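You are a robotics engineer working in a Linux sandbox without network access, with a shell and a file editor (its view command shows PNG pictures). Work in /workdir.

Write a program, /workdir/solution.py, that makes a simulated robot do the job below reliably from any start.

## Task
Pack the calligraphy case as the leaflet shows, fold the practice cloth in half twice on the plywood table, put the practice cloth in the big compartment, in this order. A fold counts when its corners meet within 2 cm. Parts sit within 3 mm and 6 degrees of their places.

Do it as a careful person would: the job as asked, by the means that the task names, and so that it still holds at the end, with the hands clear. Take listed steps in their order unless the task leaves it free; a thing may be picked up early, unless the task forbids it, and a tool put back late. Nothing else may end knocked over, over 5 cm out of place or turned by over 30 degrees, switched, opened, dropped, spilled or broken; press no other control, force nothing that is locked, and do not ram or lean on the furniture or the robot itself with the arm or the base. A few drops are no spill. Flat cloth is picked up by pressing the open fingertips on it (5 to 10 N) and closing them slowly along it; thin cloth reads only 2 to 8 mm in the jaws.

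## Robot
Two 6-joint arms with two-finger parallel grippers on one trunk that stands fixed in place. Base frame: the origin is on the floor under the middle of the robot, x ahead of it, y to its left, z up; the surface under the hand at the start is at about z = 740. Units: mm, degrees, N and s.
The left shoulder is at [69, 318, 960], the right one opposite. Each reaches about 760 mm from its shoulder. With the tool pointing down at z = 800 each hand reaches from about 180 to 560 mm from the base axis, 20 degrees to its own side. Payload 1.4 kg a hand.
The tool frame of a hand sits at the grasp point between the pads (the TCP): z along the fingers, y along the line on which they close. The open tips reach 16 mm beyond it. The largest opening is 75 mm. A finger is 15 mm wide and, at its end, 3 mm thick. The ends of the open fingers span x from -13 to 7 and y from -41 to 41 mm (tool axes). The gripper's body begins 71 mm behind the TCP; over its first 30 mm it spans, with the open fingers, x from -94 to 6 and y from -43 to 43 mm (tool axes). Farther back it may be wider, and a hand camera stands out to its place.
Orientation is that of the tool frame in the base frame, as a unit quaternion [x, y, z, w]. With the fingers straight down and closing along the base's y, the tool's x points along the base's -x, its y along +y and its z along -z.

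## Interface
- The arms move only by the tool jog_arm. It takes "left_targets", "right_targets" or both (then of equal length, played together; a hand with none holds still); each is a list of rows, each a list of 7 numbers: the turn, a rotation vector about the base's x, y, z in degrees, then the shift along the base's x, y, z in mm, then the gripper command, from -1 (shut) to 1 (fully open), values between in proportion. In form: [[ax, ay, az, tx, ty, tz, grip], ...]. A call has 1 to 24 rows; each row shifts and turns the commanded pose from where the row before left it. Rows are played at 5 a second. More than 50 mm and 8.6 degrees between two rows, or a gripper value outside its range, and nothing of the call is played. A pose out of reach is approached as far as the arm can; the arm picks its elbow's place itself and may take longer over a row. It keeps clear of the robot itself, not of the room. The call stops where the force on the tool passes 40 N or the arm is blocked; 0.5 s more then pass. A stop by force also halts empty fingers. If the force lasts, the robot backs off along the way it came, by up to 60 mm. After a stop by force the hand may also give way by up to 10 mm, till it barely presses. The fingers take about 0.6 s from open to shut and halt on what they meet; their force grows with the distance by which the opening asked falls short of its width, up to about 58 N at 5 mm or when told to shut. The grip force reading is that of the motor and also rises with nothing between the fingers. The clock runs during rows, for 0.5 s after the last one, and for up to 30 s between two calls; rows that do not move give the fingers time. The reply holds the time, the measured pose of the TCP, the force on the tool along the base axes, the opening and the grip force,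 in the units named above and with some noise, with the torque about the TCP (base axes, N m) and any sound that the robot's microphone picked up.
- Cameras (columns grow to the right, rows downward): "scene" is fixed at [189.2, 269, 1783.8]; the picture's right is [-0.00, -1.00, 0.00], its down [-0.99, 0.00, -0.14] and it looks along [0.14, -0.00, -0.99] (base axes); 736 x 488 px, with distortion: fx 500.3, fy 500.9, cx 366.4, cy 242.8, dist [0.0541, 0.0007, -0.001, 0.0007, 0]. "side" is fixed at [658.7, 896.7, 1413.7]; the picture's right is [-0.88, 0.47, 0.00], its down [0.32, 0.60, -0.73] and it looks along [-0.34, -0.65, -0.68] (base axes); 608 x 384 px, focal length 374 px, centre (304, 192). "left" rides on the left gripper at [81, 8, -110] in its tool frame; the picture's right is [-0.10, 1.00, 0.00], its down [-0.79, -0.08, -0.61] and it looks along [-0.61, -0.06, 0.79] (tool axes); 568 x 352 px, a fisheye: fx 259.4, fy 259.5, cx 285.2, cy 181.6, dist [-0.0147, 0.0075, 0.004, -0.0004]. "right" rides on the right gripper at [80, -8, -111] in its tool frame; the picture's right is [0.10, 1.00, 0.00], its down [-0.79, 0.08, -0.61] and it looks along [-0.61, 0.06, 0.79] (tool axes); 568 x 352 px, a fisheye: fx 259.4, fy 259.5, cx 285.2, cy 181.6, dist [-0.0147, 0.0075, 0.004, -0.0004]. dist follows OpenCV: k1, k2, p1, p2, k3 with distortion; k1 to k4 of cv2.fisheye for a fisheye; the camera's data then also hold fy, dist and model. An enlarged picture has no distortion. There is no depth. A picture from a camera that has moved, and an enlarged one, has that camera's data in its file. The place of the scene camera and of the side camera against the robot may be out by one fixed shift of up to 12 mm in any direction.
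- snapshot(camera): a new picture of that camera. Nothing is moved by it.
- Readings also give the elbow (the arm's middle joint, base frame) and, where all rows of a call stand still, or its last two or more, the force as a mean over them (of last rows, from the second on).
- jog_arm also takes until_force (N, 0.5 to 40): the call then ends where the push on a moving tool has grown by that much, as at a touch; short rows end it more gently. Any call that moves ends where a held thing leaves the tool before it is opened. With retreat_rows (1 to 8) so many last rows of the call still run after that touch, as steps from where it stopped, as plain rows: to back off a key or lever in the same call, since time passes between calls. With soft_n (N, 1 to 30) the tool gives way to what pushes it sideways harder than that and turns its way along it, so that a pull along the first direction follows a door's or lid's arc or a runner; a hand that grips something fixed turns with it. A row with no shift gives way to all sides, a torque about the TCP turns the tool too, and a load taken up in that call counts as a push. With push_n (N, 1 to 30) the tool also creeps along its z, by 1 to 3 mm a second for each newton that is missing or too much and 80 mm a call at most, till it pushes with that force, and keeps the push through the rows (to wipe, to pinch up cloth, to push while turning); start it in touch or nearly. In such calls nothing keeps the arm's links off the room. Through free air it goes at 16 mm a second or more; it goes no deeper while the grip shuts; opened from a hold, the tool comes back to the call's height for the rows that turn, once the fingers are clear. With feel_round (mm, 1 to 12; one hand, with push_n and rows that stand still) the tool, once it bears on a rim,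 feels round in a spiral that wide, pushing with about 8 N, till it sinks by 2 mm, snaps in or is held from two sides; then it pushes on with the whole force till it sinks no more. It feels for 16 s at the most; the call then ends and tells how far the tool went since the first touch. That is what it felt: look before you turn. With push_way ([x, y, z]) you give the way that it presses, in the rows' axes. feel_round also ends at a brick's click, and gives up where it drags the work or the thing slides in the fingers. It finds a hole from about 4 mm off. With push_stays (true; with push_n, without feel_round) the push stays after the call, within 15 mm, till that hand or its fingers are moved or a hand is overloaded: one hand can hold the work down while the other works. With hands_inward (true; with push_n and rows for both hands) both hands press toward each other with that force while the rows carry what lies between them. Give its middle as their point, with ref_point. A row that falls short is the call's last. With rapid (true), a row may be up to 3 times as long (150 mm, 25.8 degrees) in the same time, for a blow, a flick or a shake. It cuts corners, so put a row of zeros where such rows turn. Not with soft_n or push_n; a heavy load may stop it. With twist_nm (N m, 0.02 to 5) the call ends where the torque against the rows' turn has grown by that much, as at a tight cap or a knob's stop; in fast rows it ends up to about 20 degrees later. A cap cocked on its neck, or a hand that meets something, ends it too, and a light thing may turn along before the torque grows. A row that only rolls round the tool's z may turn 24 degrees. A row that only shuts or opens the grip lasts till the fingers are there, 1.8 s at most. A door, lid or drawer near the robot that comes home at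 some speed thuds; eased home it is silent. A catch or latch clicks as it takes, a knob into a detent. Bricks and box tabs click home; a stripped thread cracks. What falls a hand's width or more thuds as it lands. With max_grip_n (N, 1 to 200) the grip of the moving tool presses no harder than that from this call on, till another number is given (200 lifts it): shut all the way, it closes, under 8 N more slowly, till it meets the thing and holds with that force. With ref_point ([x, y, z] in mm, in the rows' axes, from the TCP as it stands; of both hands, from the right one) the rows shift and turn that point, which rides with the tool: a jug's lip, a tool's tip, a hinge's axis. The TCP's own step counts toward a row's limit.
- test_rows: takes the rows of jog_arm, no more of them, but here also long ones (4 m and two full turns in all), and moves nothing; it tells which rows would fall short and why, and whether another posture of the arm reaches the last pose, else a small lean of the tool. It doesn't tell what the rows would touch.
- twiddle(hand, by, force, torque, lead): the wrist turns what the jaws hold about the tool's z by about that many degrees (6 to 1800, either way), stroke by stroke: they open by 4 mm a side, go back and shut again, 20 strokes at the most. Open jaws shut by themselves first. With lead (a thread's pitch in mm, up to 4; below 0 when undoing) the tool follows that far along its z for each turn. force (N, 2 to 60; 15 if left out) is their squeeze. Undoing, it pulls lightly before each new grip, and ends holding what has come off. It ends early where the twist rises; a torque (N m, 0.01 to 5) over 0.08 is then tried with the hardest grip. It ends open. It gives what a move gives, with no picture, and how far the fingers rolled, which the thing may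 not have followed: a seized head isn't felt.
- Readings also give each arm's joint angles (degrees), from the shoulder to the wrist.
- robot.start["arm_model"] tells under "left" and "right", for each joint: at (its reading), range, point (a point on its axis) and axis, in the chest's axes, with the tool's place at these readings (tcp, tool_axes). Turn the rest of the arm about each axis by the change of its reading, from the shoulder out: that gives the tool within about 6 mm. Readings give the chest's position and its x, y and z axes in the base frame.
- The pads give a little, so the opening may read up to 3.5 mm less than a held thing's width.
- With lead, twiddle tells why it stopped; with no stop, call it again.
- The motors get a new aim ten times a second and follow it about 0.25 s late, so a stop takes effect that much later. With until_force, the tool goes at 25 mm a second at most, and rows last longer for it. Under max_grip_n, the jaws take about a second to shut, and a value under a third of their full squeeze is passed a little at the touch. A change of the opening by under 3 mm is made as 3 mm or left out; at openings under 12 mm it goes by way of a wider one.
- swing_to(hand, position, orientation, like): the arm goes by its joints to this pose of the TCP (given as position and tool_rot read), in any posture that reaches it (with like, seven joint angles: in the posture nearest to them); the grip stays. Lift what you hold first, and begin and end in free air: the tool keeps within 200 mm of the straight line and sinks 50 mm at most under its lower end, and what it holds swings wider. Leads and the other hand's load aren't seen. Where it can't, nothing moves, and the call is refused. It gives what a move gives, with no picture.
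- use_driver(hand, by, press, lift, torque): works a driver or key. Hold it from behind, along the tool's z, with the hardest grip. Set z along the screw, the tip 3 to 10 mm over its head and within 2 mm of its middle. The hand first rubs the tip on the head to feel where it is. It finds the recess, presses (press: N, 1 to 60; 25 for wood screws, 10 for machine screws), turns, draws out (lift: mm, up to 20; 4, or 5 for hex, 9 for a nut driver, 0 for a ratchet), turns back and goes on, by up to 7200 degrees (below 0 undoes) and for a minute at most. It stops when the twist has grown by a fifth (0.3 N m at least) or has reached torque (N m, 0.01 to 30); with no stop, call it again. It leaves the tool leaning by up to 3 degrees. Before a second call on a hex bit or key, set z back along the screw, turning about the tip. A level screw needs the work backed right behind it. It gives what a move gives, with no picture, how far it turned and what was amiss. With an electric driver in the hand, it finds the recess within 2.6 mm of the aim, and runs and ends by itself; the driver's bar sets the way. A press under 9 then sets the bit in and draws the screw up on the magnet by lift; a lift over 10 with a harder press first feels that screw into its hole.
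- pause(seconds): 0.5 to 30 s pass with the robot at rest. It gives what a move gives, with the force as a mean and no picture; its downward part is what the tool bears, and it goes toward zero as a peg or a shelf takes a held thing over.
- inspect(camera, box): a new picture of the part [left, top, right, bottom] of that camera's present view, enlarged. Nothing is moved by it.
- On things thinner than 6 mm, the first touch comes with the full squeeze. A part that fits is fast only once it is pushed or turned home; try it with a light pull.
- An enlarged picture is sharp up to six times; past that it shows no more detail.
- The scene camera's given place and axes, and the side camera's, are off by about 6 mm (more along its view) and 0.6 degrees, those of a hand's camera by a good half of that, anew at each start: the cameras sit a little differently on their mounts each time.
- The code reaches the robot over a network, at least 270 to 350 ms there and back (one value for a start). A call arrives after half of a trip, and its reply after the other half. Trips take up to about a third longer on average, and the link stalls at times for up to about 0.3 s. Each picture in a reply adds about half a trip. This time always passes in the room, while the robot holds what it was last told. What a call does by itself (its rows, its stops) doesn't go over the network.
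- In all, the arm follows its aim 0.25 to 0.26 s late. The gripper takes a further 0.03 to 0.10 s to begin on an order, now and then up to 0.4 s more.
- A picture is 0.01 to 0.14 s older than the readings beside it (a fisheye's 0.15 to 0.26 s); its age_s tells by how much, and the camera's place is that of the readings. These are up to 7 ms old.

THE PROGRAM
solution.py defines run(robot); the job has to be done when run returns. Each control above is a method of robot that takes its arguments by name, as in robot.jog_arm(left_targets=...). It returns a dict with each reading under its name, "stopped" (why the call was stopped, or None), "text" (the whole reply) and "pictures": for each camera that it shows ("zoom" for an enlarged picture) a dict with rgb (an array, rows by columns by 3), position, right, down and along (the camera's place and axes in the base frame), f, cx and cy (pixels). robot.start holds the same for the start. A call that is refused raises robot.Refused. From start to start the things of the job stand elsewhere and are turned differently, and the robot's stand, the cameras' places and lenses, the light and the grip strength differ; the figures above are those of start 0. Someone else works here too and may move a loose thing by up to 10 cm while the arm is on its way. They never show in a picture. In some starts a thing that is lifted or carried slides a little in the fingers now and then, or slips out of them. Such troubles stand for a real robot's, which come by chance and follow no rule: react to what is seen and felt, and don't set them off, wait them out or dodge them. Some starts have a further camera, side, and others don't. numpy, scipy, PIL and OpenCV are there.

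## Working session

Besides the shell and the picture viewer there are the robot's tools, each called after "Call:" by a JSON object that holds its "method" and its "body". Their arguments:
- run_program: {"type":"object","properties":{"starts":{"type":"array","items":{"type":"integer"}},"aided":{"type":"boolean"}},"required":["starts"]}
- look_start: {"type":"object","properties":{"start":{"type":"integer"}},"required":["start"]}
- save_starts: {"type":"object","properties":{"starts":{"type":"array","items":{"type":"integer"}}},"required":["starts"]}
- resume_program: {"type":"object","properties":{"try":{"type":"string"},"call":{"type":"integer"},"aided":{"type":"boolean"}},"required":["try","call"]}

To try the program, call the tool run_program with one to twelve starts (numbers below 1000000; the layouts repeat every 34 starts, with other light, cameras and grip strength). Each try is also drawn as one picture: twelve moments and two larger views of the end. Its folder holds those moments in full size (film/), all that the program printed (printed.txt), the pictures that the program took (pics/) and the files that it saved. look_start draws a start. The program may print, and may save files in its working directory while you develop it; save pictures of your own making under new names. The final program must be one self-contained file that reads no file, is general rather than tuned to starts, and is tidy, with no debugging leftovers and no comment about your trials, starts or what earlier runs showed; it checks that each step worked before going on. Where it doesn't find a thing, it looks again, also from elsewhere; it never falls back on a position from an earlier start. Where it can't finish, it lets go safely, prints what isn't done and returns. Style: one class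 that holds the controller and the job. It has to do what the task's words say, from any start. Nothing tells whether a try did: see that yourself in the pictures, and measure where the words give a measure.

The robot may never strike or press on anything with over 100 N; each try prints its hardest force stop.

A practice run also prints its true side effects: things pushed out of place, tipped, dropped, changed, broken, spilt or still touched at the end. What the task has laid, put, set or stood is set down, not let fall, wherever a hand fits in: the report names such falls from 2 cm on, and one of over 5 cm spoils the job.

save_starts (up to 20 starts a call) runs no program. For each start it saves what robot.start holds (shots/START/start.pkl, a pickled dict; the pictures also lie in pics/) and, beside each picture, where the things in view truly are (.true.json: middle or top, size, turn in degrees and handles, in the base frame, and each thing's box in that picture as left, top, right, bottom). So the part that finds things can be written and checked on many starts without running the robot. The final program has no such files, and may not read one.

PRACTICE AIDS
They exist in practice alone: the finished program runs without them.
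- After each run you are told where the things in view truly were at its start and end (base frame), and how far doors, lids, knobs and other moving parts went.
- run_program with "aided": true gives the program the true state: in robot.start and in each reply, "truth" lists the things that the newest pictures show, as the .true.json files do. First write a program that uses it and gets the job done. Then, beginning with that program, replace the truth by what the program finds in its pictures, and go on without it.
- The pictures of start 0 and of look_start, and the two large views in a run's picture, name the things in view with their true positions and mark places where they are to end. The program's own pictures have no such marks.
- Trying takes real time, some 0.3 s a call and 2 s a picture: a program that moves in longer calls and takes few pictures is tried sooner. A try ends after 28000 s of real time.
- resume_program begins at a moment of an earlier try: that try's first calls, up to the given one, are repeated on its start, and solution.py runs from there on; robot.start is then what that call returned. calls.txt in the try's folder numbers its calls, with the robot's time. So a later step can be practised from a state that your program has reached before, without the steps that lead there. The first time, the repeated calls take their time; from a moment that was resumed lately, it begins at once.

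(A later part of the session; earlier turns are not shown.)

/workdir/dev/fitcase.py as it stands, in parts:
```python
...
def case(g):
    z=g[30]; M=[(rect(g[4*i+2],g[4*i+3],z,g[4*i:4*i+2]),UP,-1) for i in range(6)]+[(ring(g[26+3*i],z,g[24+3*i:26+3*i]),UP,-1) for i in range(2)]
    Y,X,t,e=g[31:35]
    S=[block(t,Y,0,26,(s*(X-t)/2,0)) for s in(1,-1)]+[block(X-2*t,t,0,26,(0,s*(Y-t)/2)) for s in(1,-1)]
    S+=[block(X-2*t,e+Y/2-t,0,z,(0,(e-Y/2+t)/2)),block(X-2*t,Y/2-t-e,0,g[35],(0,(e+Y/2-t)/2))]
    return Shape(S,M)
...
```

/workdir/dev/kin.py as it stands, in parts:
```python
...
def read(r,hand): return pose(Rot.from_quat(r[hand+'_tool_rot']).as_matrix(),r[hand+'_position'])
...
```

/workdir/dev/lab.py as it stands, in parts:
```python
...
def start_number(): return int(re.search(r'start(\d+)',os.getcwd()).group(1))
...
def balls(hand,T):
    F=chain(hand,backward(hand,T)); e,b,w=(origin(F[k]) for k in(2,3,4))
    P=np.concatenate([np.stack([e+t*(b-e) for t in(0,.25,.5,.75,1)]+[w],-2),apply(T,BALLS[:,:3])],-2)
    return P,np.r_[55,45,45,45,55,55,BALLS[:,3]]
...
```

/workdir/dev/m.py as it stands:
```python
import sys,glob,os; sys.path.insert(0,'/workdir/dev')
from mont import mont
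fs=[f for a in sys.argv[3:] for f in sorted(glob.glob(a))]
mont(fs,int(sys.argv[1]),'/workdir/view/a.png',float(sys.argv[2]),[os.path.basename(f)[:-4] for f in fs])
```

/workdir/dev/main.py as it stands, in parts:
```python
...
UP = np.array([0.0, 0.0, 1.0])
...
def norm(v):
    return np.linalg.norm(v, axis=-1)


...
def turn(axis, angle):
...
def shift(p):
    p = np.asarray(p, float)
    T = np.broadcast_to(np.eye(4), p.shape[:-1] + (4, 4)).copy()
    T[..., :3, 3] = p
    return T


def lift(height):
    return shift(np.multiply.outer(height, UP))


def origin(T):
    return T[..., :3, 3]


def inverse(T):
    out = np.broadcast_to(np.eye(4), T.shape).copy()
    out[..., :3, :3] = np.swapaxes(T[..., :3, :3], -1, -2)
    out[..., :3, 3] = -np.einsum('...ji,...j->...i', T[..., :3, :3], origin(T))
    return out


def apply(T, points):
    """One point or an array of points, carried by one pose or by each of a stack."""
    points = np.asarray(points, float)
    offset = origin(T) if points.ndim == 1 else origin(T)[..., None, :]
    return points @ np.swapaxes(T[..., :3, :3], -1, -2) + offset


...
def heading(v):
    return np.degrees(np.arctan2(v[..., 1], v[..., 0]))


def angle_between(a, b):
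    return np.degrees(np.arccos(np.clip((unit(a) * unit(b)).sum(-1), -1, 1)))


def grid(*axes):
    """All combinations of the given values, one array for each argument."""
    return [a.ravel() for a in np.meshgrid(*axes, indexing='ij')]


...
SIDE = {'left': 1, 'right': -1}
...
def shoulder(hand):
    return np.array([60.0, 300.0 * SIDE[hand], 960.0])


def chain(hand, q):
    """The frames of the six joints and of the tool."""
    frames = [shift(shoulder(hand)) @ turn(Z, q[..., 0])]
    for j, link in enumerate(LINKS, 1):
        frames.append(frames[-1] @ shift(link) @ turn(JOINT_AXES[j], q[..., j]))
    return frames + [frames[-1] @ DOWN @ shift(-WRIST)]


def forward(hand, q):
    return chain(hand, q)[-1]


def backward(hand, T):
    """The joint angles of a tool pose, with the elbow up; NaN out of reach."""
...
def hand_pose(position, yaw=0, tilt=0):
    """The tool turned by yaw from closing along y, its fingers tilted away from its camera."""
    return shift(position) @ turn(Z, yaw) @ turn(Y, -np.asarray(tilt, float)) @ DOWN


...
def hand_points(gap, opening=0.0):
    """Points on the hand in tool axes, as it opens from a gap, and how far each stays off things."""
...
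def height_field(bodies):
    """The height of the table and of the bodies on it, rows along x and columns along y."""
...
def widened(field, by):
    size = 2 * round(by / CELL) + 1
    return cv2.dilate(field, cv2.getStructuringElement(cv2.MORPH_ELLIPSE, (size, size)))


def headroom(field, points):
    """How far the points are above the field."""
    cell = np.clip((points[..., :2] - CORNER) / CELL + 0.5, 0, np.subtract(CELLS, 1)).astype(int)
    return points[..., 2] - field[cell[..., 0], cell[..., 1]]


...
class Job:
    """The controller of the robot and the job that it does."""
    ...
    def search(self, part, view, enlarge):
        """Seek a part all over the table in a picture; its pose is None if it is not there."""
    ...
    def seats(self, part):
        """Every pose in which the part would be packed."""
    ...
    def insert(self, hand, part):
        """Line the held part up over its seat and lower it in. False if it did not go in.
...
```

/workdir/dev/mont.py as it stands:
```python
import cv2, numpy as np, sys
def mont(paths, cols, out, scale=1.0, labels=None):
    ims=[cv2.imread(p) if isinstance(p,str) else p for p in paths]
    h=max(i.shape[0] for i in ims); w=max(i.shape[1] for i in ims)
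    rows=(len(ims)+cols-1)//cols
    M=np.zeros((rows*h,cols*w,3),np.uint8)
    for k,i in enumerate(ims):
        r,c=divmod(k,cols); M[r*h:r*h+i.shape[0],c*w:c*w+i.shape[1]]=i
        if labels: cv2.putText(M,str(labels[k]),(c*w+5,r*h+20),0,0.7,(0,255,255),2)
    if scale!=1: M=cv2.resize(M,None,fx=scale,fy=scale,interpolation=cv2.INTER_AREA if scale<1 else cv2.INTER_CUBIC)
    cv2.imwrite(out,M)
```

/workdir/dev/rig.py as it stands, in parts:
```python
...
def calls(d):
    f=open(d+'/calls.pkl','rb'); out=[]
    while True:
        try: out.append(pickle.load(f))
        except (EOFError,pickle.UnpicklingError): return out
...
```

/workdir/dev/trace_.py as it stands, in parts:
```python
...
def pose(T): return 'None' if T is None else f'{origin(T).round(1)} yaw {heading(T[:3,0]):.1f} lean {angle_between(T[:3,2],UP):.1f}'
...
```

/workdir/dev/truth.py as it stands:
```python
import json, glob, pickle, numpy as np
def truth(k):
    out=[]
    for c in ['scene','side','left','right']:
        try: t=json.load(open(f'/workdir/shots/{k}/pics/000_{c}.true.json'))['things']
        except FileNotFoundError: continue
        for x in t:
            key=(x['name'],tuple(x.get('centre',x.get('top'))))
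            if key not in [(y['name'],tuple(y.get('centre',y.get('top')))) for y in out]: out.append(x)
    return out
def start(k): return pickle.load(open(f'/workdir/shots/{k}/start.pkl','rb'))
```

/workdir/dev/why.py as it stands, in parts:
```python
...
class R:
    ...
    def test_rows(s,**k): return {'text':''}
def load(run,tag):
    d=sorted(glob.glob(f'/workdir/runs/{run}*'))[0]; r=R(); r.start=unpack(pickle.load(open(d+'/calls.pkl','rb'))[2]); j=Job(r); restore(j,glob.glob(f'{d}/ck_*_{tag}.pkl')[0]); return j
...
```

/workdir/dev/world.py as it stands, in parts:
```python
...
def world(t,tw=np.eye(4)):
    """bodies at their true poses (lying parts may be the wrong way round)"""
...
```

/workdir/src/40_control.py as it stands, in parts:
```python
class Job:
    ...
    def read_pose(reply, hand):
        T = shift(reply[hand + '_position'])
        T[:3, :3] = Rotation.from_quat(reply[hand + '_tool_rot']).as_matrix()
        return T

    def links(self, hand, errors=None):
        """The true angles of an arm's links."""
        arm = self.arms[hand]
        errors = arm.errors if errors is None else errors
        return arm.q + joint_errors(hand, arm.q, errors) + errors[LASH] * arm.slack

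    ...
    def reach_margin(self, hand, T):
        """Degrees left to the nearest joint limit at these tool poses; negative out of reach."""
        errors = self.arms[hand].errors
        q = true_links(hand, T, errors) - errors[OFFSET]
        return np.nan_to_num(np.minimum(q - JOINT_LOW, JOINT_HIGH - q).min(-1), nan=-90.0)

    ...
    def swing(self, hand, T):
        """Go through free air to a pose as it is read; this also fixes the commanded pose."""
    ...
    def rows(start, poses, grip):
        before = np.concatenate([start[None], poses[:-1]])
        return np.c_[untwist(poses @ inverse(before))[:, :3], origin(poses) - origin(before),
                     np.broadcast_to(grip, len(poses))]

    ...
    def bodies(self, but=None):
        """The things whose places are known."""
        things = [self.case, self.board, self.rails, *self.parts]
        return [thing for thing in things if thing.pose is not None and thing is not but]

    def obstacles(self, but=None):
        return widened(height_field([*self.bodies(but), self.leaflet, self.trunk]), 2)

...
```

```bash
cd /workdir; ls runs/020_start76 | tr '\n' ' '; python dev/m.py 2 1.3 'runs/020_start76/x0[1245]*.png'
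```

```text
calls.pkl calls.txt film film.png log.txt pics printed.txt solution.py x00_flat.png x01_shut_left.png x02_shut_right.png x03_hang.png x04_hang.png x05_down.png x06_f1done.png x07_t0shut.png x08_t0up.png x09_t0back.png x10_t1shut.png x11_t1up.png x12_t1back.png x13_t2shut.png x14_t2up.png x15_t2back.png x16_t3shut.png x17_t3up.png x18_t3back.png x19_t4shut.png x20_t4up.png x21_t4back.png x22_t5shut.png x23_t5up.png x24_t5back.png 
```

View /workdir/view/a.png

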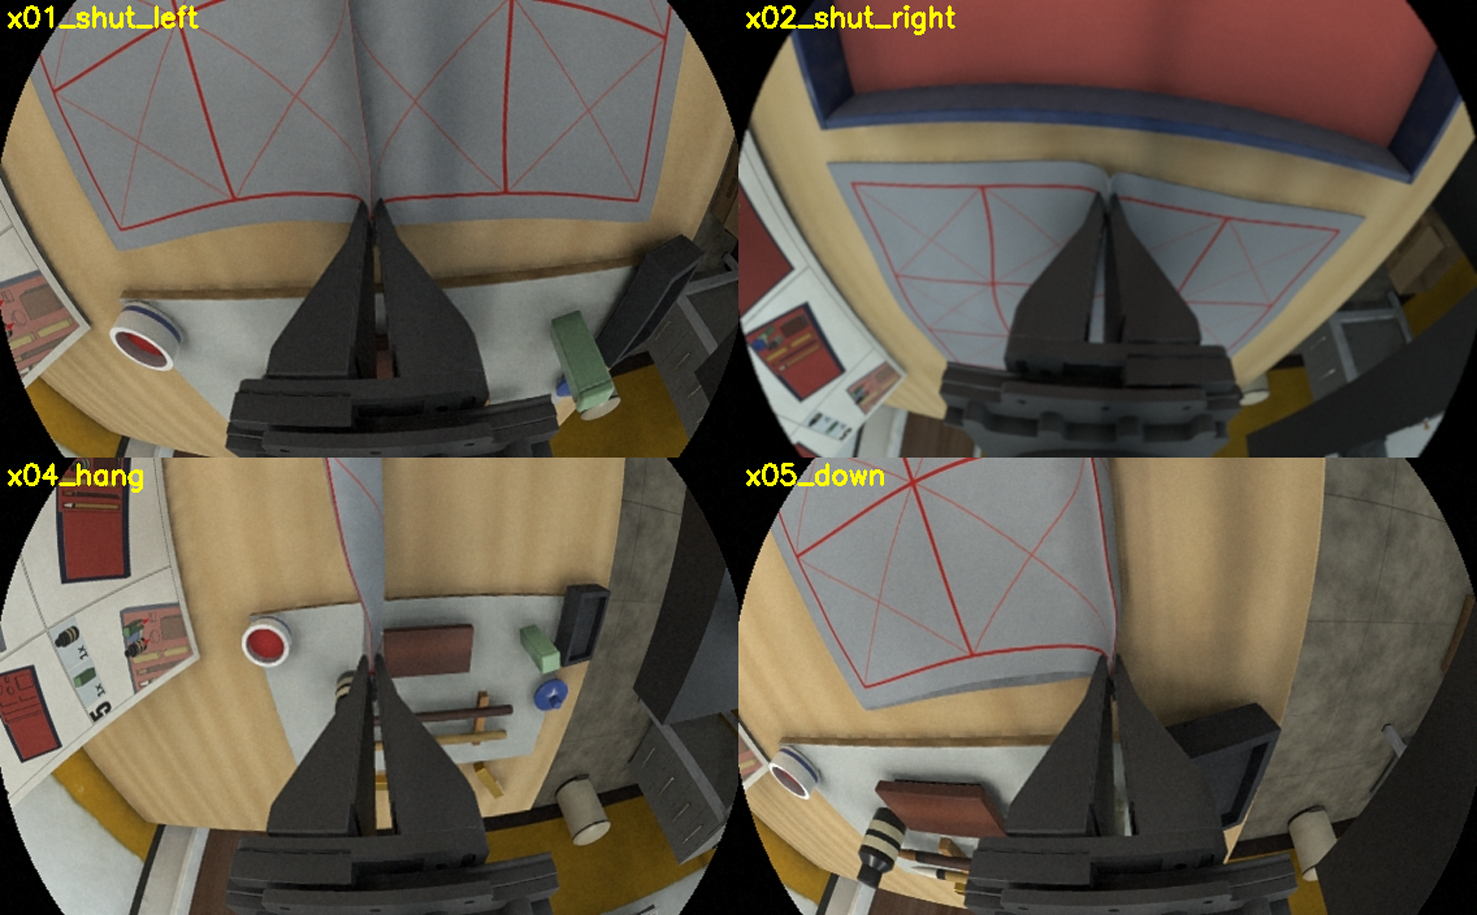

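```bash
cd /workdir; cat > dev/t40.py <<'E'
import re,glob,numpy as np
for d in ['019_start2','019_start24','019_start70','020_start144','020_start76','020_start8']:
    L=open(f'runs/{d}/log.txt').read().split('\n'); tips=None; out=[]
    for l in L:
        if re.search(r'\] (rub 0|fingers 0)',l):
            t=re.findall(r'array\(\[([^\]]*)\]\)',l); tips=[np.array([float(x) for x in s.split(',')]) for s in t[:2]]
        m=re.search(r'CLOTH (\w+) (\[\[.*\]\])',l)
        if m:
            C=np.array(eval(m.group(2)),float); tag=m.group(1)
            if tag=='flat': C0=C
            if tag=='shut_left' and len(out)==0:
                out.append(('tip-mid',[round(tips[k][0]-(C0[a,0]+C0[b,0])/2,1) for k,(a,b) in enumerate(((0,3),(1,2)))],'tipz',[t[2] for t in tips],'far-near',[round(C[b,0]+C[a,0]-2*tips[k][0]) for k,(a,b) in enumerate(((0,3),(1,2)))]))
            if 'hang' in tag and len(out)==1: out.append(('hang far-near',[C[a,2]-C[b,2] for a,b in ((0,3),(1,2))]))
            if tag=='f1done': out.append(('final far-near',[(C[b]-C[a])[:2].tolist() for a,b in ((0,3),(1,2))])); break
    print(d,*[' '.join(str(np.round(x,1).tolist()) if not isinstance(x,str) else x for x in o) for o in out])
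E
python dev/t40.py; grep -hE 'rub|press|fingers' runs/020_start144/log.txt runs/020_start76/log.txt runs/020_start8/log.txt | grep -E '\], array' | cut -c1-220 | head
```

```text
019_start2 tip-mid [2.9, -1.4] tipz [740.5, 741.3] far-near [-1, 3] hang far-near [-15.0, 6.0] final far-near [[6.0, -29.0], [2.0, -8.0]]
019_start24 tip-mid [1.4, -2.7] tipz [742.2, 741.1] far-near [-1, 8] hang far-near [-6.0, 3.0] final far-near [[-2.0, -16.0], [1.0, -32.0]]
019_start70 tip-mid [-2.6, -3.0] tipz [740.8, 741.3] far-near [4, 2] hang far-near [-4.0, 8.0] final far-near [[-9.0, -13.0], [4.0, -3.0]]
020_start144 tip-mid [1.1, -2.7] tipz [743.0, 742.6] far-near [0, 12] hang far-near [-17.0, 10.0] final far-near [[-8.0, -2.0], [33.0, -2.0]]
020_start76 tip-mid [0.7, -1.4] tipz [742.1, 742.8] far-near [-5, -1] hang far-near [-4.0, 0.0] final far-near [[-1.0, -4.0], [9.0, -4.0]]
020_start8 tip-mid [1.2, -2.7] tipz [742.9, 742.1] far-near [1, -27] hang far-near [-3.0, -16.0] final far-near [[1.0, -15.0], [-2.0, -15.0]]
```

```bash
cd /workdir; grep -h -B2 -A1 'near the other' runs/019_start24/log.txt | cut -c1-330 | head -12; sed -n 1,60p dev/rig.py | cut -c1-220
cat > solution.py <<'E'
import sys; sys.path.insert(0,'/workdir/dev')
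from lab import *
def run(robot):
    j=Job(robot); rng=np.random.default_rng(start_number()); out=[]
    for h in SIDE: j.swing(h,hand_pose((350,SIDE[h]*250,960),0,10))
    t0=time.time()
    while len(out)<900 and time.time()-t0<500:
        P=np.array([rng.uniform(280,500),rng.uniform(-150,280),rng.uniform(760,940)]); a=rng.choice([0,90,90,180])+rng.uniform(-20,20); u=turn(Z,a)[:3,0]
        d=np.linspace(340,50,21); T={}
        for h in SIDE:
            B=turn(Z,heading(P-shoulder(h))); R=B@turn(Y,-rng.uniform(-15,40))@inverse(B)@hand_pose(np.zeros(3),a+rng.choice([0,180]),rng.uniform(-25,25))
            T[h]=shift(P+SIDE[h]*d[:,None]/2*u)@R
        if min(j.reach_margin(h,T[h]).min() for h in SIDE)<3 or min(T[h][:,0,3].min() for h in SIDE)<215: continue
        path={h:np.concatenate([forward(h,np.linspace(j.arms[h].q,backward(h,T[h][0]),4)[1:3]),T[h]]) for h in SIDE}
        try: r=robot.test_rows(**{h+'_targets':j.rows(j.arms[h].command,path[h],-1).tolist() for h in SIDE})['text']
        except robot.Refused as e: r='refused '+str(e)
        out.append((path,r))
    pickle.dump(out,open('pairs.pkl','wb')); print(len(out))
E
```

```text
"""dev only: recording proxy, replay, tracing, drawing"""
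import os
os.environ['OMP_NUM_THREADS']=os.environ['OPENBLAS_NUM_THREADS']='1'
import sys,pickle,time,copy,functools,traceback,numpy as np,cv2
sys.path.insert(0,'/workdir/dev')
import main as M
from main import *
np.set_printoptions(precision=2,suppress=True,linewidth=220)
def pack(r):
    r=dict(r); r['pictures']={k:{**p,'rgb':cv2.imencode('.png',p['rgb'],[cv2.IMWRITE_PNG_COMPRESSION,1])[1]} for k,p in (r.get('pictures') or {}).items()}; return r
def unpack(r):
    r=dict(r); r['pictures']={k:{**p,'rgb':cv2.imdecode(p['rgb'],1)} for k,p in (r.get('pictures') or {}).items()}; return r
STATE=Record(f=None,n=0,t=0,truth={},depth=0,job=None)
def log(*a):
    print(f'[{STATE.n:3d} {STATE.t:5.0f}]'+' '*STATE.depth,*a,file=STATE.f or sys.stdout,flush=True)
def seen(r):
    STATE.t=r.get('time_s',STATE.t)
    if r.get('truth'): STATE.truth=r['truth']
class Recorder:
    def __init__(s,robot):
        s.robot=robot; s.start=robot.start; s.Refused=robot.Refused; s.f=open('calls.pkl','wb'); pickle.dump(('start',{},pack(s.start)),s.f); STATE.f=open('log.txt','w'); seen(s.start)
    def __getattr__(s,name):
        def call(**kw):
            try: r=getattr(s.robot,name)(**kw)
            except s.Refused as e:
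                log('REFUSED',name,e); pickle.dump((name,kw,str(e)),s.f); s.f.flush(); raise
            STATE.n+=1; seen(r); pickle.dump((name,kw,pack(r)),s.f); s.f.flush()
            if r.get('stopped') or 'out of reach' in r.get('text',''): log('STOP',name,r['text'][:300].replace('\n',' | '))
            return r
        return call
def calls(d):
    f=open(d+'/calls.pkl','rb'); out=[]
    while True:
        try: out.append(pickle.load(f))
        except (EOFError,pickle.UnpicklingError): return out
class Done(BaseException): pass
class Replay:
    class Refused(Exception): pass
    def __init__(s,d,until=None): s.c=calls(d); s.start=unpack(s.c[0][2]); s.k=0; s.until=until; STATE.n=0; seen(s.start)
    def __getattr__(s,name):
        def call(**kw):
            s.k+=1
            if s.k>=len(s.c) or s.c[s.k][0]!=name or (s.until and STATE.n>=s.until): raise Done(s.k,name)
            r=s.c[s.k][2]
            if isinstance(r,str): raise s.Refused(r)
            STATE.n+=1; seen(r); return unpack(r)
        return call
def after(owner,name,fn,before=None):
    old=getattr(owner,name); static=isinstance(getattr(owner,'__dict__',{}).get(name),staticmethod)
    @functools.wraps(old)
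    def new(*a,**k):
        pre=before(*a,**k) if before else None
        r=old(*a,**k)
        try: fn(r,*a,**k) if not before else fn(r,pre,*a,**k)
        except Exception: log('trace error',traceback.format_exc())
        return r
    setattr(owner,name,staticmethod(new) if static else new)
def draw(view,bodies,scale=1,others=(),colour=(0,255,0)):
    im=cv2.resize(view.picture['rgb'][:,:,::-1],None,fx=scale,fy=scale,interpolation=cv2.INTER_CUBIC)
    for b in bodies:
```

Call:
{"method": "run_program", "body": {"starts": [2], "aided": true}}

```text
start 2: the program ran to its end; ended at 374 s after 902 calls; force stops 0; side effects: none; picture: runs/021_start2/film.png
truly, at the start (base frame, mm): beige writing brush middle [413.0, 528.0, 764.0], turned -90.0 degrees; brass paperweight middle [342.0, 627.0, 749.0], turned 76.0 degrees; brown writing brush middle [413.0, 488.0, 764.0], turned -90.0 degrees; brass paperweight middle [545.0, 603.0, 756.0], turned 53.0 degrees; ink stone middle [312.0, 361.0, 760.0], turned -161.0 degrees; black ink bottle middle [486.0, 443.0, 782.0], turned -90.0 degrees; stone seal middle [486.0, 380.0, 777.0], turned -90.0 degrees; seal paste pot middle [546.0, 391.0, 760.0], turned -90.0 degrees; ink stone cover middle [408.0, 405.0, 757.0], turned -90.0 degrees; paste pot cover middle [548.0, 467.0, 763.0], turned -90.0 degrees; practice cloth middle [414.0, 169.0, 741.0], its own corners [[240.0, 314.0, 741.0], [237.0, 40.0, 741.0], [580.0, 32.0, 741.0], [583.0, 305.0, 741.0]], 100% lying open; plywood table top [598.0, 155.0, 740.0], turned 90.0 degrees; big compartment top [398.0, -95.0, 744.0], turned -90.0 degrees; calligraphy case middle [398.0, -190.0, 753.0], turned -90.0 degrees; calligraphy parts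 board middle [413.0, 475.0, 750.0], turned -90.0 degrees
truly, at the end (base frame, mm): beige writing brush middle [413.0, 528.0, 764.0], turned -90.0 degrees; brass paperweight middle [342.0, 627.0, 749.0], turned 76.0 degrees; brown writing brush middle [413.0, 488.0, 764.0], turned -90.0 degrees; brass paperweight middle [545.0, 603.0, 756.0], turned 53.0 degrees; ink stone middle [312.0, 361.0, 760.0], turned -161.0 degrees; black ink bottle middle [486.0, 443.0, 782.0], turned -90.0 degrees; stone seal middle [486.0, 380.0, 777.0], turned -90.0 degrees; seal paste pot middle [546.0, 391.0, 760.0], turned -90.0 degrees; ink stone cover middle [408.0, 405.0, 757.0], turned -90.0 degrees; paste pot cover middle [548.0, 467.0, 763.0], turned -90.0 degrees; practice cloth middle [414.0, 169.0, 741.0], its own corners [[240.0, 314.0, 741.0], [237.0, 40.0, 741.0], [580.0, 32.0, 741.0], [583.0, 305.0, 741.0]], 100% lying open; plywood table top [598.0, 155.0, 740.0], turned 90.0 degrees; big compartment top [398.0, -95.0, 744.0], turned -90.0 degrees; calligraphy case middle [398.0, -190.0, 753.0], turned -90.0 degrees; calligraphy parts board middle [413.0, 475.0, 750.0], turned -90.0 degrees; blue letter tile middle [438.0, -539.0, 780.0], turned -90.0 degrees
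900
```

```bash
cd /workdir; cat > dev/t41.py <<'E'
import pickle,re,collections
o=pickle.load(open('runs/021_start2/pairs.pkl','rb'))
c=collections.Counter(re.sub(r'-?[\d.]+','#',r)[:230] for p,r in o)
for k,n in c.most_common(8): print(n,k)
print([r for p,r in o if 'other' in r][:2])
E
python dev/t41.py | cut -c1-900
```

```text
629 every row is in reach
99 left hand would fall short: row #, #, # (row #: the arm would meet the other arm; short by # mm and # degrees; another posture of the arm reaches the last pose)
right hand would fall short: row #, # (row #: the arm would meet the 
87 left hand would fall short: row # (row #: the arm would meet the other arm; short by # mm and # degrees; another posture of the arm reaches the last pose)
35 left hand would fall short: row #, # (row #: the arm would meet the other arm; short by # mm and # degrees; another posture of the arm reaches the last pose)
right hand would fall short: row #, # (row #: the arm would meet the oth
9 left hand would fall short: row #, # (row #: the arm would meet the other arm; short by # mm and # degrees; another posture of the arm reaches the last pose)
right hand would fall short: row # (row #: the arm would meet the other 
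7 left hand would fall short: row #, #, # (row #: the arm would meet the other arm; short by # mm and # degrees; no clear posture reaches the last pose from here; it does with the tool turned by [#, #, #] degrees about the base axes
6 right hand would fall short: row #, # (row #: the arm would meet the other arm; short by # mm and # degrees; another posture of the arm reaches the last pose)
4 left hand would fall short: row #, #, #, #, #, #, #, #, #, #, #, #, #, #, #, #, #, #, #, #, # (row #: the arm would meet the robot's body; short by # mm and # degrees; another posture of the arm reaches the last pose)
['left hand would fall short: row 21, 22, 23 (row 21: the arm would meet the other arm; short by 7.0 mm and 0.0 degrees; another posture of the arm reaches the last pose)\nright hand would fall short: row 22, 23 (row 22: the arm would meet the other arm; short by 7.0 mm and 0.0 degrees; another posture of the arm reaches the last pose)', 'left hand would fall short: row 19, 20 (row 19: the arm would meet the other arm; short by 8.0 mm and 0.0 degrees; another posture of the arm reaches the last pose)\nright hand would fall short: row 18, 19 (row 18: the arm would meet the other arm; short by 7.0 mm and 0.0 degrees; another posture of the arm reaches the last pose)']
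```

```bash
cd /workdir; cat > dev/t41.py <<'E'
import sys; sys.path.insert(0,'/workdir/dev')
from lab import *
o=pickle.load(open('runs/021_start2/pairs.pkl','rb'))
rows=[]
for p,r in o:
    if "body" in r: continue
    PL,rad=balls('left',p['left']); PR,_=balls('right',p['right'])
    D=norm(PL[:,:,None]-PR[:,None,:])-rad[:,None]-rad; d=D.min((1,2))
    m=[int(x) for x in re.findall(r'\(row (\d+): the arm would meet the other',r)]
    k=min(m)-1 if m else None
    rows.append((k,d[k] if m else d.min(),np.unravel_index(D[k if m else d.argmin()].argmin(),D.shape[1:]),norm(origin(p['left'][k or 0]-p['right'][k or 0]))))
f=np.array([r[1] for r in rows if r[0] is not None]); g=np.array([r[1] for r in rows if r[0] is None])
print('fail',len(f),np.percentile(f,[0,5,25,50,75,95,100])); print('ok',len(g),np.percentile(g,[0,5,25,50,75,95,100]))
import collections
print(collections.Counter((int(r[2][0]),int(r[2][1])) for r in rows if r[0] is not None).most_common(12))
print(collections.Counter(r[0] for r in rows))
print(sorted([(round(r[1]),r[0],tuple(map(int,r[2])),round(r[3])) for r in rows if r[0] is not None])[-15:])
E
python dev/t41.py | cut -c1-900; grep -h -B1 'STOP' runs/019_start24/log.txt | cut -c1-330 | head -8
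```

```text
fail 257 [-76.58 -63.9  -47.15 -26.06  -8.17  28.08  51.18]
ok 629 [-121.07 -110.06  -94.49  -69.33  -45.78  -21.18    6.  ]
[((8, 8), 165), ((9, 8), 25), ((8, 9), 20), ((8, 5), 10), ((5, 8), 7), ((10, 8), 5), ((0, 4), 3), ((5, 5), 3), ((4, 4), 3), ((3, 4), 2), ((9, 5), 2), ((9, 7), 2)]
Counter({None: 629, 17: 29, 16: 24, 14: 22, 18: 21, 15: 19, 22: 19, 21: 17, 19: 17, 12: 17, 20: 14, 13: 11, 10: 10, 11: 10, 2: 7, 9: 6, 8: 5, 7: 4, 5: 3, 6: 2})
[(28, 9, (8, 8), 239), (28, 10, (8, 8), 224), (28, 12, (8, 5), 195), (29, 12, (8, 8), 195), (32, 7, (5, 5), 268), (34, 6, (5, 5), 282), (37, 6, (8, 5), 282), (39, 8, (5, 8), 253), (42, 7, (8, 8), 268), (43, 2, (0, 8), 340), (43, 5, (4, 4), 296), (46, 2, (0, 4), 340), (46, 2, (0, 4), 340), (48, 2, (1, 5), 340), (51, 5, (4, 4), 296)]
[ 55    87] CLOTH f1hang [[457, 308, 768], [449, 36, 771], [463, 38, 768], [466, 304, 774]] 0.09 939.0
[ 57    95] STOP jog_arm time_s: 95.1 | left_position: [472.8, 285.0, 937.2] | left_tool_rot: [-0.19, 0.978, 0.011, 0.084] | left_contact_force: [0.5, 0.4, 0.3] | left_ft_torque: [0.0, -0.01, 0.0] | left_finger_gap: 1.9 | left_gripper_force: 51.8 | left_joint angles: [1.0, 32.6, 0.0, 71.4, 66.8, 93.2, 22.8] | left_elbow: [222.1,
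[ 57    95] move left STOPPED to [470.4 277.7 940.1] err [1.5 6.7 1.5] [-0.5 -1.2  9. ] lead [ 0.  0. -0.  0.  0.  0.] gap 1.9
[ 57    95] move right STOPPED to [232.4 207.6 938.6] err [ 16.6 -21.3  -5.5] [-4.7 -3.8  7.2] lead [ 0. -0.  0. -0. -0. -0.] gap 2.2
[ 59    98] STOP jog_arm time_s: 98.1 | left_position: [489.4, 243.7, 896.1] | left_tool_rot: [-0.168, 0.983, 0.021, 0.07] | left_contact_force: [-10.3, 2.0, -2.2] | left_ft_torque: [-0.06, 0.05, 0.01] | left_finger_gap: 1.9 | left_gripper_force: 51.6 | left_joint angles: [6.7, 40.5, 0.0, 67.9, 64.6, 94.5, 25.8] | left_elbow: [2
[ 59    98] move left STOPPED to [520.1  99.1 761.8] err [-31.5 142.9 138.1] [ 4.9 -4.6  6.5] lead [ 0.  0.  0. -0.  0.  0.] gap 1.9
[ 59    98] move right STOPPED to [281.3  33.7 762.4] err [-31.7 126.4 125. ] [ 9.2 -7.2  5. ] lead [ 0.  0.  0.  0. -0.  0.] gap 2.2
--
```

```bash
cd /workdir; cat > dev/t41.py <<'E'
import sys; sys.path.insert(0,'/workdir/dev')
from lab import *
o=pickle.load(open('runs/021_start2/pairs.pkl','rb'))
X_=[];y=[]
def pts(h,T):
    F=chain(h,backward(h,T)); e,b,w=(origin(F[k]) for k in(2,3,4))
    return np.concatenate([np.stack([e,(e+b)/2,b,w],-2),apply(T,np.array([(0,0,0),(-44,0,-92),(-44,0,-130),(81,0,-110),(-44,45,-92),(-44,-45,-92)],float))],-2)
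names='e mid b w tcp body back cam b+ b-'.split()
for n,(p,r) in enumerate(o):
    if "body" in r: continue
    D=norm(pts('left',p['left'])[:,:,None]-pts('right',p['right'])[:,None,:])
    m=[int(x) for x in re.findall(r'\(row (\d+): the arm would meet the other',r)]
    k=min(m)-1 if m else 23
    for i in range(2,min(k+1,23)): X_.append(D[i]); y.append(i==k)
    if n<40 and m: print(n,re.sub(r'\(.*?\)|hand would fall short','',r).replace('\n',''), 'at first',{f'{names[a]}-{names[b]}':round(D[k,a,b]) for a,b in((3,3),(2,2),(5,5),(4,4))})
X_=np.array(X_);y=np.array(y)
for a,b in((3,3),(2,2),(5,5),(6,6),(4,4),(7,7),(2,3),(5,7),(1,3)):
    print(names[a],names[b],'fail',np.percentile(X_[y,a,b],[0,10,50,90,100]),'ok',np.percentile(X_[~y,a,b],[0,1,10,50]))
E
python dev/t41.py | cut -c1-250
```

```text
0 left : row 21, 22, 23 right : row 22, 23  at first {'w-w': 180, 'b-b': 199, 'body-body': 136, 'tcp-tcp': 79}
8 left : row 19, 20 right : row 18, 19  at first {'w-w': 188, 'b-b': 203, 'body-body': 158, 'tcp-tcp': 123}
10 left : row 19, 20, 21 right : row 20, 21  at first {'w-w': 139, 'b-b': 182, 'body-body': 88, 'tcp-tcp': 108}
11 left : row 15, 16 right : row 14, 15  at first {'w-w': 151, 'b-b': 170, 'body-body': 129, 'tcp-tcp': 180}
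12 left : row 3, 4, 9, 10 right : row 8, 9  at first {'w-w': 239, 'b-b': 196, 'body-body': 280, 'tcp-tcp': 340}
14 left : row 11  at first {'w-w': 167, 'b-b': 197, 'body-body': 152, 'tcp-tcp': 224}
15 left : row 19  at first {'w-w': 134, 'b-b': 151, 'body-body': 86, 'tcp-tcp': 108}
16 left : row 15, 16, 17 right : row 16, 17  at first {'w-w': 134, 'b-b': 143, 'body-body': 109, 'tcp-tcp': 166}
19 left : row 16, 17 right : row 15, 16  at first {'w-w': 140, 'b-b': 178, 'body-body': 110, 'tcp-tcp': 166}
20 right : row 16, 17  at first {'w-w': 129, 'b-b': 165, 'body-body': 101, 'tcp-tcp': 152}
24 right : row 10  at first {'w-w': 144, 'b-b': 111, 'body-body': 182, 'tcp-tcp': 238}
26 left : row 22, 23 right : row 23  at first {'w-w': 165, 'b-b': 206, 'body-body': 123, 'tcp-tcp': 64}
27 left : row 19, 20, 21 right : row 20, 21  at first {'w-w': 147, 'b-b': 168, 'body-body': 130, 'tcp-tcp': 108}
29 left : row 12, 13, 14 right : row 13, 14  at first {'w-w': 141, 'b-b': 161, 'body-body': 134, 'tcp-tcp': 210}
31 left : row 20  at first {'w-w': 152, 'b-b': 207, 'body-body': 91, 'tcp-tcp': 94}
34 left : row 16  at first {'w-w': 133, 'b-b': 152, 'body-body': 103, 'tcp-tcp': 152}
35 left : row 3, 22, 23 right : row 3, 21, 22  at first {'w-w': 371, 'b-b': 362, 'body-body': 357, 'tcp-tcp': 340}
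36 left : row 17, 18, 19 right : row 18, 19  at first {'w-w': 125, 'b-b': 153, 'body-body': 88, 'tcp-tcp': 137}
w w fail [111.25 122.94 137.08 176.12 411.52] ok [  4.89  35.79 102.31 239.46]
b b fail [110.99 143.46 163.87 205.51 398.44] ok [  4.32  47.14 129.87 267.31]
body body fail [ 48.78  74.51 109.54 159.05 418.  ] ok [  2.93  22.62  72.33 203.21]
back back fail [ 80.63 101.03 122.31 159.68 414.58] ok [  5.53  29.75  87.92 221.67]
tcp tcp fail [ 50.   64.5 137.  238.5 340. ] ok [ 50.   50.   79.  209.5]
cam cam fail [ 93.5  138.28 334.91 384.35 424.85] ok [ 40.89  92.43 187.95 354.13]
b w fail [115.77 145.17 164.23 197.35 406.34] ok [ 42.24  80.24 135.   259.51]
body cam fail [  9.42 162.47 222.87 276.97 478.08] ok [  9.41  46.11 139.07 296.75]
mid w fail [131.12 204.04 270.57 304.54 358.25] ok [ 80.29 149.48 223.14 332.7 ]
```

```bash
cd /workdir; cat > dev/t42.py <<'E'
import sys; sys.path.insert(0,'/workdir/dev')
from lab import *
def pts(h,T):
    F=chain(h,backward(h,T)); s,e,b,w=(origin(F[k]) for k in(1,2,3,4))
    return np.concatenate([np.stack([s,(s+e)/2,e,e+(b-e)/4,(e+b)/2,e+(b-e)*.75,b,w],-2),apply(T,np.array([(0,0,0),(-22,0,-38),(-44,0,-92),(81,0,-110)],float))],-2)
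names='s up e f1 f2 f3 b w tcp fing body cam'.split()
R=np.array([70,70,78,62,62,62,80,74,22,36,62,26.])
o=pickle.load(open('runs/021_start2/pairs.pkl','rb')); res=[]
for n,(p,r) in enumerate(o):
    m=[int(x) for x in re.findall(r'\(row (\d+): the arm would meet the other',r)]
    if "body" in r or not m: continue
    k=min(m)-1; D=norm(pts('left',p['left'][k])[:,None]-pts('right',p['right'][k]))-R[:,None]-R; a,b=np.unravel_index(D.argmin(),D.shape); res.append((round(D.min()),k,names[a],names[b]))
print(np.percentile([r[0] for r in res],[5,25,50,75,95])); print(sorted(res)[-14:])
for name,kw,r in calls('runs/019_start24'):
    if isinstance(r,dict) and r.get('stopped'):
        T={h:Job.read_pose(r,h) for h in SIDE}; D=norm(pts('left',T['left'])[:,None]-pts('right',T['right']))-R[:,None]-R; a,b=np.unravel_index(D.argmin(),D.shape)
        print(r['stopped'][:200],round(D.min()),names[a],names[b],backward('right',T['right']))
E
python dev/t42.py | cut -c1-500
```

```text
[-66. -49. -30. -20.   1.]
[(1, 5, 'b', 'b'), (1, 8, 'b', 'b'), (2, 2, 'e', 'w'), (3, 13, 'body', 'body'), (3, 13, 'body', 'body'), (4, 9, 'w', 'b'), (6, 7, 'w', 'w'), (7, 9, 'w', 'w'), (7, 11, 'w', 'w'), (8, 11, 'w', 'w'), (9, 12, 'body', 'w'), (12, 2, 'f1', 'w'), (18, 12, 'body', 'w'), (19, 10, 'w', 'w')]
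stopped in row 13 (left hand): the arm was blocked (arm near the other arm); the commanded pose is now the measured one 14 e w [ 66.62  47.29 -41.88 -29.17  -1.67 -43.88]
```

```bash
cd /workdir; cat dev/t36.py | head -30 | cut -c1-200; cat dev/world.py | cut -c1-200 | head -40; cat dev/build.py
```

```text
from rig import *
BALLS=np.array([(0,0,0,22),(-22,0,-38,36),(-44,0,-92,62),(81,0,-110,24),(40,0,-105,14)],float)
def balls(hand,T):
    F=chain(hand,backward(hand,T)); e,b,w=(origin(F[k]) for k in(2,3,4))
    P=np.concatenate([np.stack([e+t*(b-e) for t in(0,.25,.5,.75,1)]+[w],-2),apply(T,BALLS[:,:3])],-2)
    return P,np.r_[55,45,45,45,55,55,BALLS[:,3]]
def margin(hand,T):
    q=backward(hand,T); return np.nan_to_num(np.minimum(q-JOINT_LOW,JOINT_HIGH-q).min(-1),nan=-90)
def tip(point,yaw,tilt):
    T=hand_pose(np.zeros(3),yaw,tilt); return shift(point)@lift(5.6*np.abs(T[...,2,0]))@T@lift(-16)
spin,tilt=grid((90,-90),np.arange(-40,41,5))
field=height_field([Record(shape=TRUNK,pose=np.eye(4))]); pts,keep=hand_points(40)
def options(hand,C,y,level=True):
    T=C@tip((0,y,1),spin,tilt)
    m=np.minimum(margin(hand,T),margin(hand,lift(30)@T))
    room=headroom(widened(field,14),apply(T,pts))[:,pts[:,2]<-50].min(1)
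    cost=np.where((m>3)&(room>10),(tilt/12)**2+np.maximum(0,10-m),np.inf)
    return T,cost
def pair(C,half):
    best=(np.inf,)
    for s in(1,-1):
        (TL,cl),(TR,cr)=options('left',C,s*half),options('right',C,-s*half)
        PL,r=balls('left',TL); PR,_=balls('right',TR)
        d=(norm(PL[:,None,:,None]-PR[None,:,None,:])-r[:,None]-r).min((2,3))
        c=cl[:,None]+cr+np.where(d>15,np.maximum(0,40-d)/3,np.inf); c=np.nan_to_num(c,nan=np.inf,posinf=np.inf); i,j=np.unravel_index(c.argmin(),c.shape)
        if c[i,j]<best[0]: best=(c[i,j],s,spin[i],tilt[i],spin[j],tilt[j],round(d[i,j]))
    return best
if __name__=='__main__':
  for xn,yl in [(190,214),(190,314),(190,364),(190,412),(240,214),(240,314),(240,364),(240,414),(290,264),(290,364),(340,314)]:
    cx,cy=xn+174,yl-145; print((xn,yl),'fold1',np.round(pair(shift((cx,cy,740))@turn(Z,-1.4),125),0))
from rig import *
from truth import truth,start
NAME={'beige writing brush':0,'brown writing brush':1,'brass paperweight':2,'seal paste pot':4,'ink stone':5,'paste pot cover':6,'ink stone cover':7,'stone seal':8,'black ink bottle':9}
PARTS=make_parts()
def world(t,tw=np.eye(4)):
    """bodies at their true poses (lying parts may be the wrong way round)"""
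    b=[x for x in t if x['name']=='calligraphy parts board'][0]; B=tw@shift([*b['centre'][:2],740])@turn(Z,(b['yaw']+45)%90-45)
    c=[x for x in t if x['name']=='big compartment'][0]; C=tw@shift([c['top'][0],c['top'][1]-95,740])
    board,rails,case=Record(shape=BOARD,pose=B),Record(shape=RAILS,pose=B),Record(shape=CASE,pose=C)
    F=height_field([board,rails,case]); P=[copy.copy(p) for p in PARTS]
    for x in t:
        if x['name'] in NAME:
            k=NAME[x['name']]; k+=P[k].pose is not None; p=P[k]; T=tw@shift(x['centre'])@turn(Z,x['yaw']+90)
            if x['tilt']>60 and k>1: T=T@p.stances[1]
            if x['tilt']>60 and k>7: T=tw@shift(x['centre'])@turn(Z,x['yaw']+90)@p.stances[1]
            p.pose=settled(p,T,F); p.true=x
    return Record(board=board,rails=rails,case=case,parts=P,field=F)
import glob
open('/workdir/dev/main.py','w').write(''.join(open(f).read() for f in sorted(glob.glob('/workdir/src/[0-9]*.py'))))
```

```bash
cd /workdir; cat > src/38_cloth_model.py <<'E'
# ------------------------------------------------------------------------------------------- cloth

CLOTH = np.array([343.0, 274.0])
INSET = 14.0


def fingertips(yaw, tilt):
    """The tool pose that has the lower edge of the fingertips at the origin."""
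    T = hand_pose(np.zeros(3), yaw, tilt)
    return lift(5.6 * np.abs(T[..., 2, 0])) @ T @ lift(-16)


def clearance(left, right):
    """The room between the arms for each pair of tool poses, with balls standing for the links."""
    balls = []
    for hand, T in zip(SIDE, (left, right)):
        top, elbow, bend, wrist = map(origin, chain(hand, backward(hand, T))[1:5])
        arm = np.stack([top, (top + elbow) / 2, elbow, (elbow + bend) / 2, bend, wrist], -2)
        tool = apply(T, [(0, 0, 0), (-22, 0, -38), (-58, 0, -90), (-25, 0, -90), (81, 0, -110)])
        balls.append(np.concatenate([arm, tool], -2))
    radii = np.array([70, 70, 84, 66, 80, 76, 20, 34, 50, 50, 24])
    return (norm(balls[0][:, None, :, None] - balls[1][:, None]) - radii[:, None] - radii).min((2, 3))


def draping(start, end, flap, side):
    """Frames of a crease that is lifted at one place and laid down at another.

    The crease runs along a frame's y. Its flaps, which are so long, come to lie on the given side
    of the last frame's x.
    """
    hung = [lift(flap + 10) @ start, end @ shift((side * (flap + 12), 0, flap + 10))]
    spin = heading((inverse(start) @ end)[:3, X])
    steps = np.linspace(0, 1, 2 + int(max(abs(spin) / 15, norm(origin(hung[1] - hung[0])) / 70)))[:, None]
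    carried = (shift(origin(hung[0]) + steps * origin(hung[1] - hung[0]) - origin(start))
               @ start @ turn(Z, spin * steps[:, 0]))
    return np.array([start, *(lift(np.array([25, flap / 2])) @ start), *carried,
                     *(end @ shift([(side * out, 0, up) for out, up in
                                    ((0.7 * flap + 10, 0.7 * flap + 4), (0.35 * flap + 10, 0.35 * flap + 6),
                                     (14, 12), (0, 7))]))])


E
cat > src/70_cloth.py <<'E'

    # ----------------------------------------------------------------------------------- the cloth

    def postures(self, hand, end, spin, field, pinched=None):
        """The best tool poses for a hand at its end of a crease, with their costs and tilts.

        To pinch, both fingertips lie level. Later the hand may roll about the crease.
        """
        tilt, roll = grid(np.arange(-45, 46, 5), [0] if pinched is None else np.arange(-60, 61, 10))
        T = end @ turn(Y, roll) @ fingertips(spin, tilt)
        margin = np.minimum(self.reach_margin(hand, T), self.reach_margin(hand, lift(12) @ T))
        points, keep_off = hand_points(0, 75 if pinched is None else 30)
        room = (headroom(field, apply(T, points)) - keep_off)[:, points[:, 2] < 5].min(1)
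        cost = ((tilt / 20) ** 2 + ((tilt - (pinched or 0)) / 15) ** 2 + (roll / 15) ** 2
                + np.maximum(0, 9 - margin) + np.maximum(0, 6 - room))
        best = np.flatnonzero((margin > 2.5) & (room > 0))
        best = best[cost[best].argsort()[:50]]
        return Record(poses=T[best], costs=cost[best], tilts=tilt[best])

    def duet(self, frames, span):
        """The cheapest paths on which the hands, span apart, hold a crease through its frames."""
        field = np.maximum(self.obstacles(), widened(height_field([self.trunk]), 12))
        best = Record(cost=np.inf)
        for spins in zip(*grid((90, -90), (90, -90))):
            plan, pinched = Record(cost=0, paths={hand: [] for hand in SIDE}), [None, None]
            for frame in frames:
                left, right = both = [
                    self.postures(hand, frame @ shift((0, SIDE[hand] * span / 2, 0)), spin, field, tilt)
                    for hand, spin, tilt in zip(SIDE, spins, pinched)]
                room = clearance(left.poses, right.poses)
                costs = left.costs[:, None] + right.costs + np.maximum(0, 35 - room) / 2
                costs[room < 8] = np.inf
                plan.cost += costs.min(initial=np.inf) * (3 if pinched[0] is None else 1)
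                if plan.cost >= best.cost:
                    break
                chosen = np.unravel_index(costs.argmin(), costs.shape)
                for hand, options, k in zip(SIDE, both, chosen):
                    plan.paths[hand].append(options.poses[k])
                if pinched[0] is None:
                    pinched = [options.tilts[k] for options, k in zip(both, chosen)]
            best = min(best, plan, key=lambda plan: plan.cost)
        return best
E
python dev/build.py; cat > dev/t43.py <<'E'
from world import *
import pickle
def job_for(k):
    t=truth(k); W=world(t)
    class R: start=start(k)
    j=Job(R); j.case,j.board,j.rails=W.case,W.board,W.rails; j.leaflet.pose=None
    L=[x for x in t if 'leaflet' in x['name']]
    j.obstacles=lambda but=None: widened(height_field([*j.bodies(but),j.trunk]),2)
    for p in j.parts:
        p.pose=j.seats(p)[0]; p.packed=True
    j.C=np.array([x for x in t if x['name']=='practice cloth'][0]['own_corners'])*[1,1,0]+[0,0,741]
    return j
def ang(p,frames):
    return {h[0]:[int(angle_between(T[:3,2],-UP)) for T in p.paths[h]] for h in SIDE} if np.isfinite(p.cost) else ''
if __name__=='__main__':
  seen=set()
  for k in range(34):
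    j=job_for(k); cx,cy=origin(j.case.pose)[:2].round()
    if (cx,cy) in seen: continue
    seen.add((cx,cy)); C0=shift(j.C.mean(0))@turn(Z,-1.4); out=[]
    x0=max(cx-175,215)
    for th,side in((-90,1),(-90,-1),(-75,1),(-75,-1)):
        # side=+1: flaps toward frame +x = -y (toward the case)
        ext=(274*abs(np.cos(np.radians(th)))+171*abs(np.sin(np.radians(th))))/2; ex=(274*abs(np.sin(np.radians(th)))+171*abs(np.cos(np.radians(th))))/2
        H=shift((x0+ex,cy+188+24+ext,741))@turn(Z,th); E=H@shift((-side*85,0,0))
        p=j.duet(draping(C0,E,171,side),274-28)
        F=H@turn(Z,90); q=j.duet([F],171-32)
        out.append(f'{p.cost:.0f}/{q.cost:.0f}')
    print(k,(int(cx),int(cy)),*out,flush=True)
E
time python dev/t43.py
```

```text
0 (398, -140) 44/25 53/25 37/26 30/26
1 (398, -290) 29/33 26/33 20/27 11/27
2 (398, -190) 29/25 34/25 20/25 18/25
5 (448, -140) 58/25 69/25 47/30 50/30
6 (348, -190) 32/25 35/25 20/25 16/25
7 (348, -90) inf/25 88/25 inf/27 47/27
9 (348, -290) 31/33 26/33 21/27 9/27
10 (448, -190) 39/25 41/25 30/26 29/26
11 (348, -240) 30/25 28/25 19/33 9/33
16 (498, -190) 73/25 75/25 61/32 59/32
21 (398, -240) 28/25 28/25 18/33 12/33
22 (348, -140) 36/25 51/25 28/25 25/25
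29 (398, -90) 79/25 95/25 inf/27 58/27
32 (448, -240) 33/25 33/25 23/28 21/28
real	0m51.301s
user	0m47.507s
sys	0m3.553s
```

```bash
cd /workdir; cat > dev/t44.py <<'E'
from t43 import *
seen=set()
for k in range(34):
    j=job_for(k); cx,cy=origin(j.case.pose)[:2].round()
    if (cx,cy) in seen: continue
    seen.add((cx,cy)); out=[]; x0=max(cx-175,215); H=shift((x0+154,cy+188+24+118,741))@turn(Z,15); K=j.case.pose@shift(COMPARTMENT+(0,0,3))
    for a in (0,15,40):
        y=cy+188+20+(171*np.cos(np.radians(a))+137*np.sin(np.radians(a)))/2
        P=shift((x0+110,y,741))@turn(Z,a); S=P@shift((-68,0,0))
        o=f'|{a}: f2 {j.duet(draping(H,S,137,1),139).cost:.0f}'
        for th,side in ((0,1),(90,1),(90,-1),(-90,-1)) if a else ((0,1),(0,-1),(-90,-1)):
            E=K@turn(Z,th)@shift((-side*62,0,0)); o+=f' {th}{"+-"[side<0]}:{j.duet(draping(S,E,137,side),131).cost:.0f}'
        out.append(o)
    print(k,(int(cx),int(cy)),*out,flush=True)
E
time python dev/t44.py
```

```text
0 (398, -140) |0: f2 51 0+:92 0-:83 -90-:116 |15: f2 54 0+:100 90+:inf 90-:inf -90-:inf |40: f2 82 0+:inf 90+:inf 90-:inf -90-:inf
1 (398, -290) |0: f2 67 0+:94 0-:83 -90-:inf |15: f2 56 0+:103 90+:inf 90-:inf -90-:inf |40: f2 74 0+:inf 90+:inf 90-:inf -90-:inf
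2 (398, -190) |0: f2 49 0+:92 0-:83 -90-:122 |15: f2 60 0+:100 90+:inf 90-:inf -90-:inf |40: f2 79 0+:inf 90+:inf 90-:inf -90-:inf
5 (448, -140) |0: f2 56 0+:92 0-:83 -90-:138 |15: f2 57 0+:92 90+:inf 90-:inf -90-:141 |40: f2 82 0+:inf 90+:inf 90-:inf -90-:inf
6 (348, -190) |0: f2 49 0+:87 0-:83 -90-:113 |15: f2 60 0+:inf 90+:inf 90-:inf -90-:inf |40: f2 81 0+:inf 90+:inf 90-:inf -90-:inf
7 (348, -90) |0: f2 54 0+:87 0-:83 -90-:105 |15: f2 58 0+:inf 90+:inf 90-:inf -90-:inf |40: f2 86 0+:inf 90+:inf 90-:inf -90-:inf
9 (348, -290) |0: f2 67 0+:87 0-:83 -90-:inf |15: f2 61 0+:inf 90+:inf 90-:inf -90-:inf |40: f2 76 0+:inf 90+:inf 90-:inf -90-:inf
10 (448, -190) |0: f2 50 0+:93 0-:83 -90-:154 |15: f2 56 0+:93 90+:inf 90-:inf -90-:194 |40: f2 77 0+:inf 90+:inf 90-:inf -90-:inf
11 (348, -240) |0: f2 67 0+:87 0-:83 -90-:135 |15: f2 67 0+:inf 90+:inf 90-:inf -90-:inf |40: f2 81 0+:inf 90+:inf 90-:inf -90-:inf
16 (498, -190) |0: f2 77 0+:95 0-:84 -90-:197 |15: f2 78 0+:95 90+:inf 90-:inf -90-:230 |40: f2 92 0+:inf 90+:inf 90-:inf -90-:inf
21 (398, -240) |0: f2 67 0+:92 0-:83 -90-:144 |15: f2 67 0+:101 90+:inf 90-:inf -90-:inf |40: f2 79 0+:inf 90+:inf 90-:inf -90-:inf
22 (348, -140) |0: f2 50 0+:87 0-:83 -90-:105 |15: f2 56 0+:inf 90+:inf 90-:inf -90-:inf |40: f2 84 0+:inf 90+:inf 90-:inf -90-:inf
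29 (398, -90) |0: f2 55 0+:92 0-:83 -90-:113 |15: f2 57 0+:100 90+:inf 90-:inf -90-:inf |40: f2 86 0+:inf 90+:inf 90-:inf -90-:inf
32 (448, -240) |0: f2 67 0+:94 0-:83 -90-:171 |15: f2 63 0+:94 90+:inf 90-:inf -90-:inf |40: f2 65 0+:inf 90+:inf 90-:inf -90-:inf
real	1m10.945s
user	1m5.056s
sys	0m5.845s
```

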